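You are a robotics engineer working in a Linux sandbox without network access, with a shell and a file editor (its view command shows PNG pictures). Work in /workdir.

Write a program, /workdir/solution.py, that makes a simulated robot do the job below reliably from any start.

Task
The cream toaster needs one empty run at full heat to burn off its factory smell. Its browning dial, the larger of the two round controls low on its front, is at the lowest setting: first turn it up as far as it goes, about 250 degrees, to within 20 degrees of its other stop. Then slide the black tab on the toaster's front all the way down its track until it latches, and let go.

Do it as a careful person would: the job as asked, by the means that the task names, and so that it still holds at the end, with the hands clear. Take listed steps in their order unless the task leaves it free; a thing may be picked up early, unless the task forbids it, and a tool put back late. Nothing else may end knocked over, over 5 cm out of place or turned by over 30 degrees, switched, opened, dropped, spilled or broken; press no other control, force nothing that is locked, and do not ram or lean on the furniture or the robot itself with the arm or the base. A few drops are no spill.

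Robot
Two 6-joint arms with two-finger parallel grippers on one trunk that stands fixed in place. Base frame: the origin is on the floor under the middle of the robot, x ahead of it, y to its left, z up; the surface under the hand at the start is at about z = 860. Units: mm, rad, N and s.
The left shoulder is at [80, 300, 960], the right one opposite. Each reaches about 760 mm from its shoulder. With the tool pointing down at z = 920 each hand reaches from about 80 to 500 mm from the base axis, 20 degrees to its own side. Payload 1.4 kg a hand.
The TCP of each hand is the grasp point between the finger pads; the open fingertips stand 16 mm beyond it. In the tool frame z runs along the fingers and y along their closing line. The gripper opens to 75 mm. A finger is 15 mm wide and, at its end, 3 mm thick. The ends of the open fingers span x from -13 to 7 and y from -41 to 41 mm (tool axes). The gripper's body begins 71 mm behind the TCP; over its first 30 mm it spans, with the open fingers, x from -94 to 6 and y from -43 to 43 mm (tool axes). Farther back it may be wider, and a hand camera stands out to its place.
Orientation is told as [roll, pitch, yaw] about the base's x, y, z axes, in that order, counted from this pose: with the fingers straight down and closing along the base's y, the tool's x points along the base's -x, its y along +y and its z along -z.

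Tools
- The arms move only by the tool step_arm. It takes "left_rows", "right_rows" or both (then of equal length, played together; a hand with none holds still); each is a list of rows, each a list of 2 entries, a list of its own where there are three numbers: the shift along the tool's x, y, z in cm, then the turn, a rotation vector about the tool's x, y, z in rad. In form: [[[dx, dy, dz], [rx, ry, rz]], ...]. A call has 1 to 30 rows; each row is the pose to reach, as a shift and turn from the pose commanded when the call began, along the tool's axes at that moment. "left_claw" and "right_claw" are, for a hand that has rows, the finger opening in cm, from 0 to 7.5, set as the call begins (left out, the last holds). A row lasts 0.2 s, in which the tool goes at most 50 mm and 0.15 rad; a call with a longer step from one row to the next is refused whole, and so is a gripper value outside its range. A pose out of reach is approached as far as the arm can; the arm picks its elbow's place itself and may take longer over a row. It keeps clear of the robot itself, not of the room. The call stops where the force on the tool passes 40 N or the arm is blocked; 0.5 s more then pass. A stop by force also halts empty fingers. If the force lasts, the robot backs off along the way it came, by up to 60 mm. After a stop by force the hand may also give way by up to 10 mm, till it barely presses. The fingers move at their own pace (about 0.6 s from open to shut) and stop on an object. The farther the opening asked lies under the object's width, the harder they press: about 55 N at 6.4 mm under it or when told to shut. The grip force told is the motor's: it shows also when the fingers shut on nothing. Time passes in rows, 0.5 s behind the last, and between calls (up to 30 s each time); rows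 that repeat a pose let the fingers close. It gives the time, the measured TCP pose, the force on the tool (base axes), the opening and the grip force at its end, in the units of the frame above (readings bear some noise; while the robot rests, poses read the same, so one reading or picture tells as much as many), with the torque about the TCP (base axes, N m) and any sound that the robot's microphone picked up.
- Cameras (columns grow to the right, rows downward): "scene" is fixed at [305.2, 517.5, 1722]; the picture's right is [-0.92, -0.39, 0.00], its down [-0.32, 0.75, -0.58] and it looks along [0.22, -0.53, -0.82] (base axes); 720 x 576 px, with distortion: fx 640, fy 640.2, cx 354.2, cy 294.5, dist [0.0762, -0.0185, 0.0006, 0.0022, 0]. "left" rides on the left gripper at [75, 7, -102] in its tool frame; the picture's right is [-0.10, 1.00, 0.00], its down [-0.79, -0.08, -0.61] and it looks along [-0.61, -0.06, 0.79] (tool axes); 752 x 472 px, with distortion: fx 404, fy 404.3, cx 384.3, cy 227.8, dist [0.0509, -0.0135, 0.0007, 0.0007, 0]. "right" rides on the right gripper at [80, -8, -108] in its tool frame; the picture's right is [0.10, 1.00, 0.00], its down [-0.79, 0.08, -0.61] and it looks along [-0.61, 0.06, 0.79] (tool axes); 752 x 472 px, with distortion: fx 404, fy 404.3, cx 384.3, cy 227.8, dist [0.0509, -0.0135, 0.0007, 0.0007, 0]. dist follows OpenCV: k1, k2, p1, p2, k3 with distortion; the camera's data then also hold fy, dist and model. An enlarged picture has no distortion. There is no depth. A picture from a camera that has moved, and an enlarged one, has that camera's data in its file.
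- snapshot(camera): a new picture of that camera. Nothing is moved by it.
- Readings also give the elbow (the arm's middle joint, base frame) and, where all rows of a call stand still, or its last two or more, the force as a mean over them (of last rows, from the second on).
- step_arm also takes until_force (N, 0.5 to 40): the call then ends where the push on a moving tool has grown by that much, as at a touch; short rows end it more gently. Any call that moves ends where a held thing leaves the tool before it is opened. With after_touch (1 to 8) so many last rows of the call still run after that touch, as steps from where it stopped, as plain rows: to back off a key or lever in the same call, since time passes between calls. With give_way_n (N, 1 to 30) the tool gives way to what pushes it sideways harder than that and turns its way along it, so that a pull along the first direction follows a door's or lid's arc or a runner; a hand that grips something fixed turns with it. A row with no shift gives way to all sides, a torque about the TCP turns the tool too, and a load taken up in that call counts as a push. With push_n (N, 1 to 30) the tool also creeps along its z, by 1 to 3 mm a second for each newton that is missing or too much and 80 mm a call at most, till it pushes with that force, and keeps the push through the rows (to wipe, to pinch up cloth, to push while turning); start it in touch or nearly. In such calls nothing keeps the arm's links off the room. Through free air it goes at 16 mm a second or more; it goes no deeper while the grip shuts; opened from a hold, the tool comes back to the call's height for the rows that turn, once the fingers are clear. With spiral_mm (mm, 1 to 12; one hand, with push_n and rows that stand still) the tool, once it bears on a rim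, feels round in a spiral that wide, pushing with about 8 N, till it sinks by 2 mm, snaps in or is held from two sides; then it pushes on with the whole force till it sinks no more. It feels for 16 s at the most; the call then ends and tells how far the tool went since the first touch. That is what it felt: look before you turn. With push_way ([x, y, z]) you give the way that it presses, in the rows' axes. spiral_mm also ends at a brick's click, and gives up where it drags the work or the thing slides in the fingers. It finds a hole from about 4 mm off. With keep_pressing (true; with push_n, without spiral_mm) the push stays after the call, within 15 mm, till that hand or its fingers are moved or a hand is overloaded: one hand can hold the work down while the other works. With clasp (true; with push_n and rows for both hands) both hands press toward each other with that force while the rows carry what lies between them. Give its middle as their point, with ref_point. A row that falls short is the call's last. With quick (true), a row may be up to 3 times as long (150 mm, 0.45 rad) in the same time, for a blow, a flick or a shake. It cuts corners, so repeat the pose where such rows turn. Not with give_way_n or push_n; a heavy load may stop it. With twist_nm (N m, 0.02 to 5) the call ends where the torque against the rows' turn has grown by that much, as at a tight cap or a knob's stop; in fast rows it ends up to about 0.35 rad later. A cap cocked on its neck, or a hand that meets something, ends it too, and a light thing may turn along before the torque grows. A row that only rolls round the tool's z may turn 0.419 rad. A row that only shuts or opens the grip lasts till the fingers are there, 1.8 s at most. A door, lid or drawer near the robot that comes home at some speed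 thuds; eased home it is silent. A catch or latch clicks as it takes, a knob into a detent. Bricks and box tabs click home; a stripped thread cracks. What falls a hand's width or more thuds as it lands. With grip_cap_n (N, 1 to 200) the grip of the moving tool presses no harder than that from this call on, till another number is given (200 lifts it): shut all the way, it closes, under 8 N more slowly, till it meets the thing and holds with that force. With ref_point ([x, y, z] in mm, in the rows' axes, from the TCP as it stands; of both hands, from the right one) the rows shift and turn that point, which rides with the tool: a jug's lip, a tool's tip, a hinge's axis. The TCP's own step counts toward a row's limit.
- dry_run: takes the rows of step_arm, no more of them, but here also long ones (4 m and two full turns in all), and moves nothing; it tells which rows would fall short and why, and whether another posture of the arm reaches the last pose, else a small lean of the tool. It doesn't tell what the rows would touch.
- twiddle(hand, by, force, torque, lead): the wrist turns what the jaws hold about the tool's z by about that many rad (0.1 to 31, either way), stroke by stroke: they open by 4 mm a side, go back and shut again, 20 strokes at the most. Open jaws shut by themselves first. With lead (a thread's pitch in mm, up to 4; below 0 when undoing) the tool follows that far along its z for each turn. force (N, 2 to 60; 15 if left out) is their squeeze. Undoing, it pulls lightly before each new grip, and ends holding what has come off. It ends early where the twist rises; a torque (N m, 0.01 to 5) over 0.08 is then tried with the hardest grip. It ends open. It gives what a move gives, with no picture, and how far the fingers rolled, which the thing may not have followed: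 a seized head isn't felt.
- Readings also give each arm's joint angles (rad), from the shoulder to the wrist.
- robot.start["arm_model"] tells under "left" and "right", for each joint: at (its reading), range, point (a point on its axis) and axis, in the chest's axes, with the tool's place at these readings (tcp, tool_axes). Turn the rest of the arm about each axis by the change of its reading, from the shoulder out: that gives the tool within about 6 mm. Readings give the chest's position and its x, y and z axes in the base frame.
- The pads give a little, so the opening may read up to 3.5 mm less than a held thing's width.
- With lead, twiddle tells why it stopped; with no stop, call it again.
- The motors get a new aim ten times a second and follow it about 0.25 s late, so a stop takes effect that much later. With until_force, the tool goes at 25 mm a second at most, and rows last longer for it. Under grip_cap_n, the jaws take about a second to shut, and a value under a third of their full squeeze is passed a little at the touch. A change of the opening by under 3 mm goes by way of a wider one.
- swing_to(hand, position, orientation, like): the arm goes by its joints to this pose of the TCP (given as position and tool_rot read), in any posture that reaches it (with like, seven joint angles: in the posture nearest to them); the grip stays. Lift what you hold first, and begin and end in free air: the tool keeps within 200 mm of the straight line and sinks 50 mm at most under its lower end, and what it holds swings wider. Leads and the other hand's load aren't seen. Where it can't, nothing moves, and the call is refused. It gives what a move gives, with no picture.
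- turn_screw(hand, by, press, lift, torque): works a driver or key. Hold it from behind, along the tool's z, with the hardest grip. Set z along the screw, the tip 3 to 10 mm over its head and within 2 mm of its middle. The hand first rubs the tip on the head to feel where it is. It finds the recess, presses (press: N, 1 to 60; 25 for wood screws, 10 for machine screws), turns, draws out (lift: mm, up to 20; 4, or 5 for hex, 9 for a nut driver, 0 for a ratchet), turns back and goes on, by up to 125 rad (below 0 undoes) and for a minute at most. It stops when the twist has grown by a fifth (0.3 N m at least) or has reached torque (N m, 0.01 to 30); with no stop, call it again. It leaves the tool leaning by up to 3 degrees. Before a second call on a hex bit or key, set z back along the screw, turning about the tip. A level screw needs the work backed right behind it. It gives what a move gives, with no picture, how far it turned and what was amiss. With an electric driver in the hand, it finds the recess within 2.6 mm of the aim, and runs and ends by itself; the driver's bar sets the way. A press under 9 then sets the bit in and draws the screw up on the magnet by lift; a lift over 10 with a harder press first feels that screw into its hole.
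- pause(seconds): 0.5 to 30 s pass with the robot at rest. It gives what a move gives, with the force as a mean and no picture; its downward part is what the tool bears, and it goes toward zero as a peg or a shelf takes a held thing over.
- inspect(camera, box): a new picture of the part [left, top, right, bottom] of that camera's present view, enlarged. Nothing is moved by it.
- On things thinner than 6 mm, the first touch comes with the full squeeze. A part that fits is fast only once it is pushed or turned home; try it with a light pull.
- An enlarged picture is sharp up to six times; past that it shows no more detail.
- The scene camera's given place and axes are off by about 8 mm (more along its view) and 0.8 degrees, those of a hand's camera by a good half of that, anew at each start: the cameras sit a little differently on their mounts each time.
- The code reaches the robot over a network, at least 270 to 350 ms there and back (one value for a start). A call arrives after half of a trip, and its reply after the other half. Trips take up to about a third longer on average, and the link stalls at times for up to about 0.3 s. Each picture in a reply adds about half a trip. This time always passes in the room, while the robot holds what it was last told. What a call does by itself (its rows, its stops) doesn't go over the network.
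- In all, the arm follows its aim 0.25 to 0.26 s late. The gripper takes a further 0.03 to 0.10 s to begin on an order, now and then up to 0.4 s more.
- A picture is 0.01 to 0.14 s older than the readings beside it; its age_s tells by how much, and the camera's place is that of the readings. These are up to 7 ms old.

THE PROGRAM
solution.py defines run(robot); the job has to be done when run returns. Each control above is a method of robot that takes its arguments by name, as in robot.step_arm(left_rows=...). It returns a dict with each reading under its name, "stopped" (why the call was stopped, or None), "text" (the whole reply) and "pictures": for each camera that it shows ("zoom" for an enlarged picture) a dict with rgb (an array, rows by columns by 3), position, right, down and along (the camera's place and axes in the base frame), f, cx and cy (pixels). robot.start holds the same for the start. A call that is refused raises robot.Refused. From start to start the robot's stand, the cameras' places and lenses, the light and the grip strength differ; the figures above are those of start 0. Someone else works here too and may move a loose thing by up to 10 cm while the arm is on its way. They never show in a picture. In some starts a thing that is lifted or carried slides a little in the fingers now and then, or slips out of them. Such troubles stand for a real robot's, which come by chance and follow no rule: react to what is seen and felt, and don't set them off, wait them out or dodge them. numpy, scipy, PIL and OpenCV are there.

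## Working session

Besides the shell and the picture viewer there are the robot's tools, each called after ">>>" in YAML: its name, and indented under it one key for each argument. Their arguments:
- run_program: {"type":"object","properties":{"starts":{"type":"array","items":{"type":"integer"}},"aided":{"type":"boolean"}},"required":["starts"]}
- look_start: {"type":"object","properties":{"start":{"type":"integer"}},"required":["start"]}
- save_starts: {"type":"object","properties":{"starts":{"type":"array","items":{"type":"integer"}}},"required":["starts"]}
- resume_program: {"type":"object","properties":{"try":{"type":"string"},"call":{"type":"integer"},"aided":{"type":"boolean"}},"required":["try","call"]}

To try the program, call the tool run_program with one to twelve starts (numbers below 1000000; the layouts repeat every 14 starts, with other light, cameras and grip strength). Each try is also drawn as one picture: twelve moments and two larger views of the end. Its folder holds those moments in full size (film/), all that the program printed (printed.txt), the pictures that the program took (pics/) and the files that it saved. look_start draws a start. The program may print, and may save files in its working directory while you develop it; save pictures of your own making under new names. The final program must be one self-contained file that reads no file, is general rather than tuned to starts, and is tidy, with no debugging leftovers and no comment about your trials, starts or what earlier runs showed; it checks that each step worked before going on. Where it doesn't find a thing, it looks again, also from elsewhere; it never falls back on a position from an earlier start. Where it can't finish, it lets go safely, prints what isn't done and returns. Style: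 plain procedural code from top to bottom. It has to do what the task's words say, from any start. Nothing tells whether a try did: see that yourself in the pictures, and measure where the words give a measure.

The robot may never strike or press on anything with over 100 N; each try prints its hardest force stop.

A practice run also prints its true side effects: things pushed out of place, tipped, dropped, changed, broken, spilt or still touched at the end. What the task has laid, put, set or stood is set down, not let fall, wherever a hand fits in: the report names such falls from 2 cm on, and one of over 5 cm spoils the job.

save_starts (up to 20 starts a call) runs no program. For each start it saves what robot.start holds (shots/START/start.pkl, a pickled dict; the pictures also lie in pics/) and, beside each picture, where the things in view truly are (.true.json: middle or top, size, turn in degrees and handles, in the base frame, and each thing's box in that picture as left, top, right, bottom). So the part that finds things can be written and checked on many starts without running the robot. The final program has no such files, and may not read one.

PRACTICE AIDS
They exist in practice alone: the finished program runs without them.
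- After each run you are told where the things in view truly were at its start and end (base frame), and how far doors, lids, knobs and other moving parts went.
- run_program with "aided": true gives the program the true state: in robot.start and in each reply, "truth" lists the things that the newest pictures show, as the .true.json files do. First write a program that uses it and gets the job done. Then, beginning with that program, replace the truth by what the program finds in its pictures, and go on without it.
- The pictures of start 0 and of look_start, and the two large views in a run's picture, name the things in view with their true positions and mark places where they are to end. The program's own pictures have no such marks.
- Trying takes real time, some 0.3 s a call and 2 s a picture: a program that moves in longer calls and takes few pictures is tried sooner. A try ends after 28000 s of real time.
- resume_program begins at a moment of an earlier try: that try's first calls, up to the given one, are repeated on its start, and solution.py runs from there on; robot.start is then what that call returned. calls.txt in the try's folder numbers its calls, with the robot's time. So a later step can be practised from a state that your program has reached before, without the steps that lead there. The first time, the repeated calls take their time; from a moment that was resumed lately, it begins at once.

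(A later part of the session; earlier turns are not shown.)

```bash
cd /workdir && cp dev/sol.py solution.py && wc -l solution.py && python -c "import ast;ast.parse(open('solution.py').read())" && cat solution.py
```

```text
634 solution.py
"""Turn the toaster's browning dial up to its stop, then slide its lever down till it latches.

The hand camera does all the finding. It is first placed against the fingertips that it sees.
Each later picture is matched to an outline model of the toaster's front, and every goal is
given in the frame of that front, so that the errors of the arm's readings drop out.

Units are mm and rad; poses are 4 x 4 matrices. The front's frame has its origin at the foot of
the dial, x into the toaster, y to the left and z up.
"""
import itertools

import cv2
import numpy as np
from scipy.ndimage import map_coordinates
from scipy.spatial.transform import Rotation

DEG = np.pi / 180
X, Y, Z = np.eye(3)

# The toaster's front.
DIAL_RADIUS, DIAL_HEIGHT, DIAL_RANGE = 11.6, 11.4, 250 * DEG
BUTTON_Y = 60.0
TAB_MIDDLE = np.array([-13.7, 30.0, 119.7])
TAB_HALF = np.array([11.0, 16.7, 5.2])
TAB_TOP = TAB_MIDDLE[2] + TAB_HALF[2]
TAB_TRAVEL = 76.0
DIAL_SLACK, TAB_SLACK = 15 * DEG, 4.0       # this near their stops, they count as there

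# The hand, in its tool frame.
FINGERS_DOWN = np.diag([-1.0, 1.0, -1.0])
TIP_LOWER = np.array([7.0, 0.0, 16.0])      # the fingertip's corner on the camera's side
TIP_UPPER = np.array([-4.5, 0.0, 16.0])     # its other corner
TIP_EXTRA = 3.1                             # the tips' middles are this much wider apart than the pads
WIDE_OPEN = 75.0

# The fingers slant down at the dial so that the camera clears the counter. Between these rolls
# the top of the hand clears the tab and its side clears the counter.
DIAL_DIP = 33 * DEG
ROLL_FROM, ROLL_TO = 20 * DEG, 62 * DEG
DIAL_OPENING = 38.0

# The shut fingertips push on top of the tab. The soft arm presses the harder the farther its
# command leads it, so a limit on that lead keeps the push light.
LEVER_DIP = 22 * DEG
PUSH_BACK, PUSH_LEAD = 12.0, 85.0


class Trouble(Exception):
    """A step did not work."""


# ---------------------------------------------------------------- geometry

def turn(rotvec):
    return Rotation.from_rotvec(rotvec).as_matrix()


def make_pose(rotation, position):
    pose = np.eye(4)
    pose[:3, :3], pose[:3, 3] = rotation, position
    return pose


def carry(pose, points):
    return np.asarray(points) @ pose[:3, :3].T + pose[:3, 3]


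def gap(start, goal):
    """The shift and the rotation vector that lead from one pose to another."""
    return np.r_[goal[:3, 3] - start[:3, 3], Rotation.from_matrix(goal[:3, :3] @ start[:3, :3].T).as_rotvec()]


def shifted(pose, step):
    return make_pose(turn(step[3:]) @ pose[:3, :3], pose[:3, 3] + step[:3])


def hand_pose(place, dip, roll=0.0, yaw=0.0, point=(0, 0, 0)):
    """The pose that has this point of the hand at the place, the fingers ahead and dipped."""
    rotation = turn(yaw * Z) @ turn(roll * X) @ turn((dip - np.pi / 2) * Y) @ FINGERS_DOWN
    return make_pose(rotation, np.asarray(place, float) - rotation @ point)


# ---------------------------------------------------------------- moving

def tool_pose(arm):
    reply, hand = arm["reply"], arm["hand"]
    rotation = Rotation.from_euler("xyz", reply[hand + "_tool_rot"]).as_matrix() @ FINGERS_DOWN
    return make_pose(rotation, reply[hand + "_position"])


def opening_of(arm):
    return arm["reply"][arm["hand"] + "_width"]


def follow(arm, poses, opening=None, **options):
    """Play the poses as the rows of one call."""
    hand, back = arm["hand"], np.linalg.inv(arm["aim"])
    steps = [back @ pose for pose in poses]
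    options[hand + "_rows"] = [[(step[:3, 3] / 10).tolist(), Rotation.from_matrix(step[:3, :3]).as_rotvec().tolist()]
                               for step in steps]
    if opening is not None:
        options[hand + "_claw"] = opening / 10
    arm["reply"] = arm["robot"].step_arm(**options)
    arm["aim"] = poses[-1]
    if arm["reply"]["stopped"] or "out of reach" in arm["reply"]["text"]:
        arm["aim"] = tool_pose(arm)
        raise Trouble(arm["reply"]["stopped"] or "its goal is out of reach")


def move(arm, goal, opening=None, stride=20.0, **options):
    """Go straight to a pose, by about stride mm a row."""
    start = arm["aim"]
    step = gap(start, goal)
    count = int(np.clip(np.ceil(max(np.linalg.norm(step[:3]) / stride, np.linalg.norm(step[3:]) / 0.08)), 2, 30))
    follow(arm, [shifted(start, step * k / count) for k in range(1, count + 1)], opening, **options)


def set_fingers(arm, opening, force=200):
    follow(arm, [arm["aim"]], opening, grip_cap_n=force)


def move_on(arm, goal):
    """Go on to a near goal, keeping the lead that the command has over the soft joints.

    It lands true as long as the arm keeps going the same way, so that their friction stays the same.
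    """
    move(arm, shifted(arm["aim"], gap(tool_pose(arm), goal)), stride=6.0)


# ---------------------------------------------------------------- pictures

def take_picture(arm):
    picture = dict(arm["robot"].snapshot(camera=arm["hand"])["pictures"][arm["hand"]])
    picture["grey"] = cv2.GaussianBlur(np.asarray(picture["rgb"], np.float32).mean(axis=2), (0, 0), 0.7)
    picture["matrix"] = np.array([[picture["f"], 0, picture["cx"]],
                                  [0, picture.get("fy", picture["f"]), picture["cy"]], [0, 0, 1]])
    picture["dist"] = np.asarray(picture.get("dist", np.zeros(5)), float)
    return picture


def project(picture, points):
    """The pixels of points given in the camera's frame."""
    slopes = np.clip(points[:, :2] / np.maximum(points[:, 2:], 1.0), -1.5, 1.5)
    return cv2.projectPoints(np.c_[slopes, np.ones(len(slopes))], np.zeros(3), np.zeros(3),
                             picture["matrix"], picture["dist"])[0][:, 0]


def rays(picture, pixels):
    slopes = cv2.undistortPoints(np.array(pixels, float)[:, None], picture["matrix"], picture["dist"])[:, 0]
    return np.c_[slopes, np.ones(len(slopes))]


def sample(image, pixels, outside=np.nan):
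    return map_coordinates(image, [pixels[..., 1], pixels[..., 0]], order=1, cval=outside)


def find_tip(picture, near, down):
    """The pixel at the end of the dark finger near a pixel, or None if it does not stand out."""
    left, top = np.round(near).astype(int) - 48
    patch = picture["grey"][max(top, 0):top + 100, max(left, 0):left + 96]
    if patch.shape != (100, 96):
        return None
    patch = np.clip(cv2.resize(patch, None, fx=4, fy=4, interpolation=cv2.INTER_CUBIC), 0, 255).astype(np.uint8)
    count, labels = cv2.connectedComponents(cv2.threshold(patch, 0, 1, cv2.THRESH_BINARY_INV | cv2.THRESH_OTSU)[1])
    if count < 2:
        return None
    rows, columns = np.nonzero(labels == 1 + np.bincount(labels[-1], minlength=count)[1:].argmax())
    pixels = (np.c_[columns, rows] + 0.5) / 4 - 0.5 + [left, top]
    depth = pixels @ down - (pixels @ down).min()
    end = depth < 2.5
    if rows.min() == 0 or not 30 < np.sum(depth < 10) / 16 < 150:
        return None
    return pixels[end].mean(axis=0) - down * depth[end].mean()


def camera_on_hand(arm, picture):
    """The camera's pose in the tool frame, from where it sees the two open fingertips, or None."""
    axes = Rotation.from_matrix(np.array([picture["right"], picture["down"], picture["along"]]).T).as_matrix()
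    given = np.linalg.inv(tool_pose(arm)) @ make_pose(axes, picture["position"])
    apart = opening_of(arm) + TIP_EXTRA
    expected = project(picture, carry(np.linalg.inv(given), [TIP_LOWER - Y * apart / 2, TIP_LOWER + Y * apart / 2]))
    across = (expected[1] - expected[0]) / np.linalg.norm(expected[1] - expected[0])
    tips = [find_tip(picture, near, np.array([-across[1], across[0]])) for near in expected]
    if any(tip is None for tip in tips):
        return None
    ways = rays(picture, tips) @ given[:3, :3].T
    ways /= np.linalg.norm(ways[:, [0, 2]], axis=1)[:, None]
    place = TIP_LOWER - ways.mean(axis=0) * apart / (ways[1, 1] - ways[0, 1])
    if abs(ways[0, 0] - ways[1, 0]) > 0.015 or np.linalg.norm(place - given[:3, 3]) > 35:
        return None
    return make_pose(given[:3, :3], place)


def hand_mask(arm, picture):
    """Where the hand's own fingers and body hide the view."""
    pad = opening_of(arm) / 2
    sections = [(17, -6, 8, 3.5), (-10, -27, 10, 9), (-57, -95, 16, 28)]     # z, x from, x to, thickness
    solids = [list(itertools.product([-95, 8], [-70, 70], [-60, -80]))]
    for side, pair in itertools.product([-1, 1], [sections[:2], sections[1:]]):
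        solids.append([(x, side * y, z) for z, x0, x1, thick in pair for x in (x0, x1) for y in (pad, pad + thick)])
    mask = np.zeros(picture["grey"].shape, np.uint8)
    for solid in solids:
        corners = project(picture, carry(np.linalg.inv(arm["eye"]), solid))
        cv2.fillConvexPoly(mask, cv2.convexHull(np.round(corners).astype(np.int32)), 1)
    return cv2.dilate(mask, np.ones((5, 5), np.uint8)) > 0


# ---------------------------------------------------------------- the outline model

def knob_points(y, radius, height, bevel, foot):
    angles = np.linspace(0, 2 * np.pi, 48, endpoint=False)
    rings = [(foot, radius)] + [(bevel * (1 - np.sin(a)) - height, radius - bevel * (1 - np.cos(a)))
                                for a in np.linspace(0, np.pi / 2, 4)]
    return np.array([(x, y + r * np.cos(a), r * np.sin(a)) for x, r in rings for a in angles])


def tab_points(slide):
    bevel = 3.6
    ways = np.array([way for way in itertools.product([0, 0.45, 1], repeat=3) if max(way) == 1])
    corner = TAB_HALF - bevel + bevel * ways / np.linalg.norm(ways, axis=1)[:, None]
    return np.vstack([corner * signs for signs in itertools.product([-1, 1], repeat=3)]) + TAB_MIDDLE - slide * Z


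def front_parts(slide=None):
    """The front's dark parts as convex clouds of points; the tab only if its slide is known."""
    across = np.linspace(-55, 55, 23)
    parts = {
        "dial": knob_points(0, DIAL_RADIUS, DIAL_HEIGHT, 4.2, 0.0),
        "button": knob_points(BUTTON_Y, 6.3, 2.8, 0.1, 0.8),
        "track": np.array([(x + deep, 30 + side, z) for x, z in [(-1.4, 34.5), (-0.5, 115)]
                           for side in (-3.45, 3.45) for deep in (0, 3)]),
        "base": np.c_[2.85 * (across / 50) ** 4, 30 + across, np.full(23, -21.4)],
    }
    if slide is not None:
        parts["tab"] = tab_points(slide)
    return parts


def outline(picture, view, parts):
    """Points along the parts' outlines in this view: their places, outward normals and part names."""
    places, normals, names = [], [], []
    for name, cloud in parts.items():
        pixels = project(picture, carry(view, cloud))
        if name == "base":
            chain = np.arange(len(cloud))[::-1]
        else:
            chain = cv2.convexHull(pixels.astype(np.float32), returnPoints=False).ravel()
            chain = np.r_[chain, chain[0]]
        edges = np.diff(pixels[chain], axis=0)
        lengths = np.linalg.norm(edges, axis=1) + 1e-9
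        ends = np.cumsum(lengths)
        stops = np.arange(0.0, ends[-1], 3.0)
        k = np.searchsorted(ends, stops)
        rest = ((ends[k] - stops) / lengths[k])[:, None]
        places.append(cloud[chain[k]] * rest + cloud[chain[k + 1]] * (1 - rest))
        normals.append(edges[k, ::-1] * [1, -1] / lengths[k, None])
        names += [name] * len(stops)
    places, normals, names = np.vstack(places), np.vstack(normals), np.array(names)
    pixels = project(picture, carry(view, places))
    free = sample(picture["hidden"].astype(np.float32), pixels + 2 * normals, outside=1.0) == 0
    return places[free], pixels[free], normals[free], names[free]


def edge_offsets(picture, pixels, normals, reach):
    """How far along each normal the picture steps from dark to bright; NaN where it does not."""
    along = np.arange(-reach - 2.5, reach + 2.6, 0.5)
    grey = np.where(picture["hidden"], np.nan, picture["grey"])
    lines = sample(grey, pixels[:, None] + normals[:, None] * along[:, None])
    slope = np.nan_to_num(lines[:, 2:] - lines[:, :-2])
    steps = lines[:, 10:] > 1.6 * lines[:, :-10] + 5
    score = slope[:, 4:-4] * steps * (1 - 0.4 * np.abs(along[5:-5]) / reach)
    row, best = np.arange(len(lines)), score.argmax(axis=1) + 4
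    before, peak, after = slope[row, best - 1], slope[row, best], slope[row, best + 1]
    fraction = np.clip(0.5 * (before - after) / np.minimum(before - 2 * peak + after, -1e-6), -1, 1)
    return np.where(score.max(axis=1) > 3, along[best + 1] + 0.5 * fraction, np.nan)


def slide_onto_edges(picture, view, parts, reach=45):
    """Shift the view across the picture to where its outlines meet the most edges."""
    _, pixels, normals, _ = outline(picture, view, parts)
    smooth = cv2.GaussianBlur(np.log(picture["grey"] + 10), (0, 0), 2.5)
    free = cv2.dilate(picture["hidden"].astype(np.uint8), np.ones((5, 5), np.uint8)) == 0
    down, right = (np.pad(slope * free, reach) for slope in np.gradient(smooth))
    score = np.zeros((2 * reach + 1, 2 * reach + 1))
    for (u, v), normal in zip(pixels.astype(int), normals):
        window = np.s_[v:v + 2 * reach + 1, u:u + 2 * reach + 1]
        if right[window].shape == score.shape:
            score += np.clip(normal[0] * right[window] + normal[1] * down[window], 0, 0.08)
    v, u = np.array(np.unravel_index(score.argmax(), score.shape)) - reach
    return shifted(view, np.r_[np.array([u, v, 0]) * view[2, 3] / picture["f"], 0, 0, 0])


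def fit_view(picture, view, parts, doubt):
    """Refine the front's pose in the camera's frame; doubt is how far its rotation may be off."""
    first = view
    stiffness = np.diag(np.r_[[1 / 30] * 3, [1 / doubt] * 3] ** 2)
    for reach in (14, 11, 8, 6, 4, 3, 2, 2):
        places, pixels, normals, _ = outline(picture, view, parts)
        offsets = edge_offsets(picture, pixels, normals, reach)
        found = np.isfinite(offsets)
        points, normals, offsets = carry(view, places[found]), normals[found], offsets[found]
        rates = picture["f"] / points[:, 2:] * np.c_[normals, -(normals * points[:, :2]).sum(axis=1) / points[:, 2]]
        rates = np.c_[rates, np.cross(points - view[:3, 3], rates)]
        step = np.zeros(6)
        for scale in (reach, reach / 2, reach / 3, reach / 4):
            weighted = rates.T / (1 + ((offsets - rates @ step) / scale) ** 2) / 4
            step = np.linalg.solve(weighted @ rates + stiffness, weighted @ offsets + stiffness @ gap(view, first))
        view = shifted(view, step)
    return view


def agreement(picture, view, parts):
    """For each part, how many points of its outline lie on an edge, and how many are in sight."""
    _, pixels, normals, names = outline(picture, view, parts)
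    met = np.abs(edge_offsets(picture, pixels, normals, 2)) < 1.3
    return {name: (int(met[names == name].sum()), int((names == name).sum())) for name in parts}


def is_match(counts, needed):
    met, seen = np.sum(list(counts.values()), axis=0)
    return met > 0.65 * seen and all(counts[name][0] >= max(7, 0.4 * counts[name][1]) for name in needed)


def round_spots(picture):
    """The middles and diameters of dark round spots on a bright ground."""
    ground = cv2.morphologyEx(picture["grey"], cv2.MORPH_CLOSE, np.ones((71, 71), np.uint8))
    spots = []
    for share in (0.35, 0.48, 0.6):
        dark = ((picture["grey"] < share * ground) & ~picture["hidden"]).astype(np.uint8)
        for contour in cv2.findContours(dark, cv2.RETR_LIST, cv2.CHAIN_APPROX_NONE)[0]:
            middle, radius = cv2.minEnclosingCircle(contour)
            area = cv2.contourArea(contour)
            is_new = all(np.linalg.norm(other - middle) > 3 for other, _ in spots)
            if 3 < radius < 40 and area > 0.55 * np.pi * radius ** 2 and is_new:
                spots.append((np.array(middle), 2 * np.sqrt(area / np.pi) + 1))
    return spots


def detect_front(picture, up, parts):
    """The front's pose in the camera's frame from any pair of spots like dial and button, or None."""
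    best, most = None, 0
    for (dial, large), (button, small) in itertools.permutations(round_spots(picture), 2):
        if not (1.35 < large / small < 2.8 and 1.6 < np.linalg.norm(button - dial) / large < 3.3):
            continue
        to_dial, to_button = rays(picture, [dial, button])
        normal = np.cross(to_dial, to_button) / np.linalg.norm(np.cross(to_dial, to_button))
        if normal @ up < 0.7:
            continue
        ahead = (to_dial + to_button) / np.linalg.norm(to_dial + to_button)
        for yaw in (0, -25 * DEG, 25 * DEG):
            left = np.cross(normal, turn(yaw * normal) @ ahead)
            inward = np.cross(left, up) / np.linalg.norm(np.cross(left, up))
            depth = np.linalg.lstsq(np.c_[-to_dial, to_button], BUTTON_Y * left + 4 * inward, rcond=None)[0][0]
            view = make_pose(np.c_[inward, left, np.cross(inward, left)], depth * to_dial + 5 * inward)
            view = fit_view(picture, view, parts, 15 * DEG)
            counts = agreement(picture, view, parts)
            met, seen = np.sum(list(counts.values()), axis=0)
            if is_match(counts, ["dial", "button", "track"]) and view[:3, 2] @ up > 0.95 and met / seen > most:
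                best, most = view, met / seen
    return best


def look(arm, part="dial"):
    """Take a picture and bring the front's pose up to date; tells whether the front and that part are seen."""
    picture = take_picture(arm)
    picture["hidden"] = hand_mask(arm, picture)
    camera = tool_pose(arm) @ arm["eye"]
    parts, view = front_parts(arm["slide"]), None
    if arm["front"] is not None:
        expected = np.linalg.inv(camera) @ arm["front"]
        for guess in (slide_onto_edges(picture, expected, parts), expected):
            guess = fit_view(picture, guess, parts, 1.5 * DEG)
            if is_match(agreement(picture, guess, parts), [part]):
                view = guess
                break
    if view is None:
        view = detect_front(picture, camera[2, :3], parts)
    if view is None:
        return False
    arm.update(front=camera @ view, picture=picture, view=view)
    return True


def must_look(arm, part="dial"):
    """Look, twice if need be; without the front in sight the step cannot go on."""
    if not look(arm, part) and not look(arm, part):
        raise Trouble("the toaster's front is not where it was expected")


def pointer_angle(arm):
    """The clockwise angle from upright of the dial's white mark in the last picture, or None."""
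    angles = np.arange(-50, 310) * DEG
    angle, radius, side = np.meshgrid(angles, np.linspace(3.5, 8.0, 6), [-2.6, -0.5, 0.5, 2.6], indexing="ij")
    face = np.stack([np.full(angle.shape, -DIAL_HEIGHT), side * np.cos(angle) - radius * np.sin(angle),
                     side * np.sin(angle) + radius * np.cos(angle)], axis=-1)
    pixels = project(arm["picture"], carry(arm["view"], face.reshape(-1, 3)))
    grey = sample(arm["picture"]["grey"], pixels, outside=0.0).reshape(angle.shape)
    ridge = grey[..., 1:3].mean(axis=2) - grey[..., [0, 3]].max(axis=2)
    score = np.sort(ridge, axis=1)[:, :4].mean(axis=1)
    if score.max() < max(8.0, 0.25 * np.median(grey)):
        return None
    return float(angles[score.argmax()])


def tab_slide(arm):
    """How far down its track the tab is in the last picture, or None."""
    slides, shares = np.arange(-2, TAB_TRAVEL + 3, 0.5), []
    for slide in slides:
        met, seen = agreement(arm["picture"], arm["view"], {"tab": tab_points(slide)})["tab"]
        shares.append(met / max(seen, 25))
    if max(shares) < 0.45:
        return None
    return float(slides[np.array(shares) > 0.9 * max(shares)].mean())


def on_front(arm, point):
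    """Where a point of the hand is in the front's frame."""
    return carry(np.linalg.inv(arm["front"]) @ tool_pose(arm), point)


# ---------------------------------------------------------------- going to the toaster and away

def place_camera(arm):
    """Hold the hand over the bare counter and place its camera by its fingertips."""
    x, y, z = arm["home"][:3, 3]
    for ahead, share, dip in [(20, 1.0, 78), (20, 0.6, 78), (40, 0.8, 88), (0, 0.4, 68)]:
        move(arm, hand_pose([x + ahead, share * y, z], dip * DEG), WIDE_OPEN)
        arm["eye"] = camera_on_hand(arm, take_picture(arm))
        if arm["eye"] is not None:
            return
    raise Trouble("the fingertips could not be made out")


def overview(arm, back=115, height=55):
    """A pose from which the whole of the toaster's front is in sight."""
    return arm["front"] @ hand_pose([-back, 25, height], 30 * DEG)


def find_toaster(arm):
    """Look along the counter till the toaster's front is seen, then look at it from near by."""
    x, y, z = arm["home"][:3, 3]
    for share, rise, dip, yaw in [(0.1, 60, 35, 0), (-0.3, 60, 38, 0), (0.6, 60, 38, 0),
                                  (0.1, 20, 36, -25), (0.1, 20, 36, 20), (-0.1, 120, 50, 0)]:
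        arm["front"] = None
        move(arm, hand_pose([x + 20, share * y, z + rise], dip * DEG, yaw=yaw * DEG), WIDE_OPEN)
        if look(arm):
            move(arm, overview(arm))
            if look(arm):
                return
    raise Trouble("the toaster was not found")


def back_off(arm, back, rise=0.0):
    """Draw the hand away from the toaster's front till the fingertips are so far back."""
    shift = arm["front"][:3, :3] @ [min(0.0, -back - on_front(arm, TIP_UPPER)[0]), 0, rise]
    move(arm, shifted(tool_pose(arm), np.r_[shift, 0, 0, 0]), stride=12.0)


def withdraw(arm):
    """Let go and take the hand back to its own side."""
    try:
        if arm["front"] is not None and on_front(arm, TIP_UPPER)[0] > -70:
            move(arm, tool_pose(arm), DIAL_OPENING)
            back_off(arm, 50)
            back_off(arm, 100, rise=40)
        move(arm, arm["home"], WIDE_OPEN, grip_cap_n=200)
    except (Trouble, arm["robot"].Refused) as trouble:
        print("The %s hand did not get all the way back: %s." % (arm["hand"], trouble))


# ---------------------------------------------------------------- the dial

def at_dial(arm, back, rise=0.0):
    """The pose with the fingertips on the dial's axis, so far back from the toaster's front."""
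    return arm["front"] @ hand_pose([-back, 0, rise], DIAL_DIP, ROLL_FROM, point=TIP_UPPER)


def read_dial(arm):
    """Go before the dial and tell its angle."""
    for back, rise in [(52, 12), (70, 25), (50, 6)]:
        move(arm, at_dial(arm, back, rise), DIAL_OPENING)
        angle = pointer_angle(arm) if look(arm) else None
        if angle is not None:
            print("The dial is at %.0f degrees." % (angle / DEG))
            return angle
    raise Trouble("the dial's mark could not be made out")


def grip_dial(arm, force):
    """From before the dial, put the fingertips beside it and shut them; tells whether they hold it."""
    move(arm, at_dial(arm, 26), stride=8.0)
    must_look(arm)
    for back in (14.0, 3.5, 3.0):
        move_on(arm, at_dial(arm, back))
        must_look(arm)
        depth, across, above = turn(-ROLL_FROM * X) @ on_front(arm, TIP_UPPER)
        if depth > -4.7 or abs(across) > 7:
            break
    if depth < -5.5 or abs(across) > 4.5 or abs(above) > 3.5:
        return False
    move(arm, tool_pose(arm), 0.0, grip_cap_n=force)
    set_fingers(arm, 0.0, force)
    return abs(opening_of(arm) - 2 * DIAL_RADIUS + 1) < 3.5


def turn_about_dial(arm, angle):
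    """Roll the hand clockwise about the dial's axis."""
    held = np.linalg.inv(arm["front"]) @ tool_pose(arm)
    angles = np.linspace(0, angle, int(np.ceil(angle / (4 * DEG))) + 1)[1:]
    follow(arm, [arm["front"] @ make_pose(turn(a * X), np.zeros(3)) @ held for a in angles])


def turn_dial_up(arm):
    """Turn the dial stroke by stroke till its mark is at the far stop; grip harder if it slips."""
    angle, force = read_dial(arm), 15
    for _ in range(12):
        if angle > DIAL_RANGE - 6 * DEG:
            break
        gripped = grip_dial(arm, force)
        if gripped:
            turn_about_dial(arm, min(ROLL_TO - ROLL_FROM, DIAL_RANGE - angle + 6 * DEG))
        set_fingers(arm, DIAL_OPENING)
        back_off(arm, 30)
        before, angle = angle, read_dial(arm)
        if gripped and angle < before + 5 * DEG:
            if angle > DIAL_RANGE - DIAL_SLACK:
                break
            force = min(force + 10, 45)
    if angle <= DIAL_RANGE - DIAL_SLACK:
        raise Trouble("the dial did not come to its stop")


# ---------------------------------------------------------------- the lever

def at_tab(arm, back, height):
    """The pose with the shut fingertips' lower corner before the track, so far back and so high."""
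    return arm["front"] @ hand_pose([-back, TAB_MIDDLE[1], height], LEVER_DIP, point=TIP_LOWER)


def read_tab(arm):
    """Go before the toaster and tell how far down its track the tab is."""
    for back, height in [(115, 55), (90, 70), (135, 45)]:
        move(arm, overview(arm, back, height), WIDE_OPEN)
        slide = tab_slide(arm) if look(arm) else None
        if slide is not None:
            print("The tab is %.0f mm down its track." % max(slide, 0))
            return slide
    raise Trouble("the tab could not be made out")


def reach_over_tab(arm):
    """Bring the shut fingertips to just over the middle of the tab."""
    top = TAB_TOP - arm["slide"]
    move(arm, at_tab(arm, 75, top + 18), 0.0)
    must_look(arm, "tab")
    move(arm, at_tab(arm, 48, top + 12), stride=8.0)
    must_look(arm, "tab")
    for back, rise in [(28, 14), (PUSH_BACK, 10)]:
        move_on(arm, at_tab(arm, back, top + rise))
        must_look(arm, "tab")
    depth, across, height = on_front(arm, TIP_LOWER)
    if abs(depth + PUSH_BACK) > 5 or abs(across - TAB_MIDDLE[1]) > 8 or height < top - 2:
        raise Trouble("the fingertips did not get over the tab")


def push_tab_down(arm):
    """Push down step by step till the tab goes no farther, then lift the fingertips off it.

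    The latch draws the tab in near the end of its track. The steps there are short, so that the
    hand follows it gently; should a force stop still come, the push is over.
    """
    bottom = TAB_TOP - TAB_TRAVEL
    height = on_front(arm, TIP_LOWER)[2]
    arm["slide"] = None
    for _ in range(45):
        try:
            move_on(arm, at_tab(arm, PUSH_BACK, height - (10 if height > bottom + 36 else 3)))
        except Trouble:
            break
        before, height = height, on_front(arm, TIP_LOWER)[2]
        has_landed = height < bottom + 8 and before - height < 1.5
        if has_landed or height < bottom - 12 or gap(arm["aim"], tool_pose(arm))[2] > PUSH_LEAD:
            break
    back_off(arm, 20, rise=20)
    back_off(arm, 60)


def latch_lever(arm):
    """Push the tab to the end of its track and see that it stays there once the hand is off it."""
    slide = read_tab(arm)
    for _ in range(2):
        if slide < TAB_TRAVEL - TAB_SLACK:
            arm["slide"] = slide
            reach_over_tab(arm)
            push_tab_down(arm)
            slide = read_tab(arm)
    if slide < TAB_TRAVEL - TAB_SLACK:
        raise Trouble("the tab did not stay down")


# ---------------------------------------------------------------- the job

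def new_arm(robot, hand):
    """What is known of an arm: its last reply and command, its camera, and the toaster as it sees it."""
    arm = {"robot": robot, "hand": hand, "reply": robot.start, "eye": None, "front": None, "slide": 0.0}
    arm["aim"] = tool_pose(arm)
    arm["home"] = shifted(arm["aim"], np.r_[0, 0, 80, 0, 0, 0])
    return arm


def carry_out(step, arms):
    """Try a step afresh with each of these arms in turn till it is done; tells whether it is."""
    for arm in arms:
        try:
            move(arm, arm["home"], WIDE_OPEN)
            place_camera(arm)
            find_toaster(arm)
            step(arm)
            return True
        except (Trouble, arm["robot"].Refused) as trouble:
            print("The %s hand had trouble: %s." % (arm["hand"], trouble))
        finally:
            withdraw(arm)
    return False


def run(robot):
    right, left = new_arm(robot, "right"), new_arm(robot, "left")
    if not carry_out(turn_dial_up, [right, right, left, right]):
        print("Not done: the dial is not turned up, and so the lever is left alone.")
    elif not carry_out(latch_lever, [left, left, right, left]):
        print("Not done: the dial is turned up, but the lever is not latched.")
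    else:
        print("Done: the dial is at its highest setting and the lever is latched.")
```

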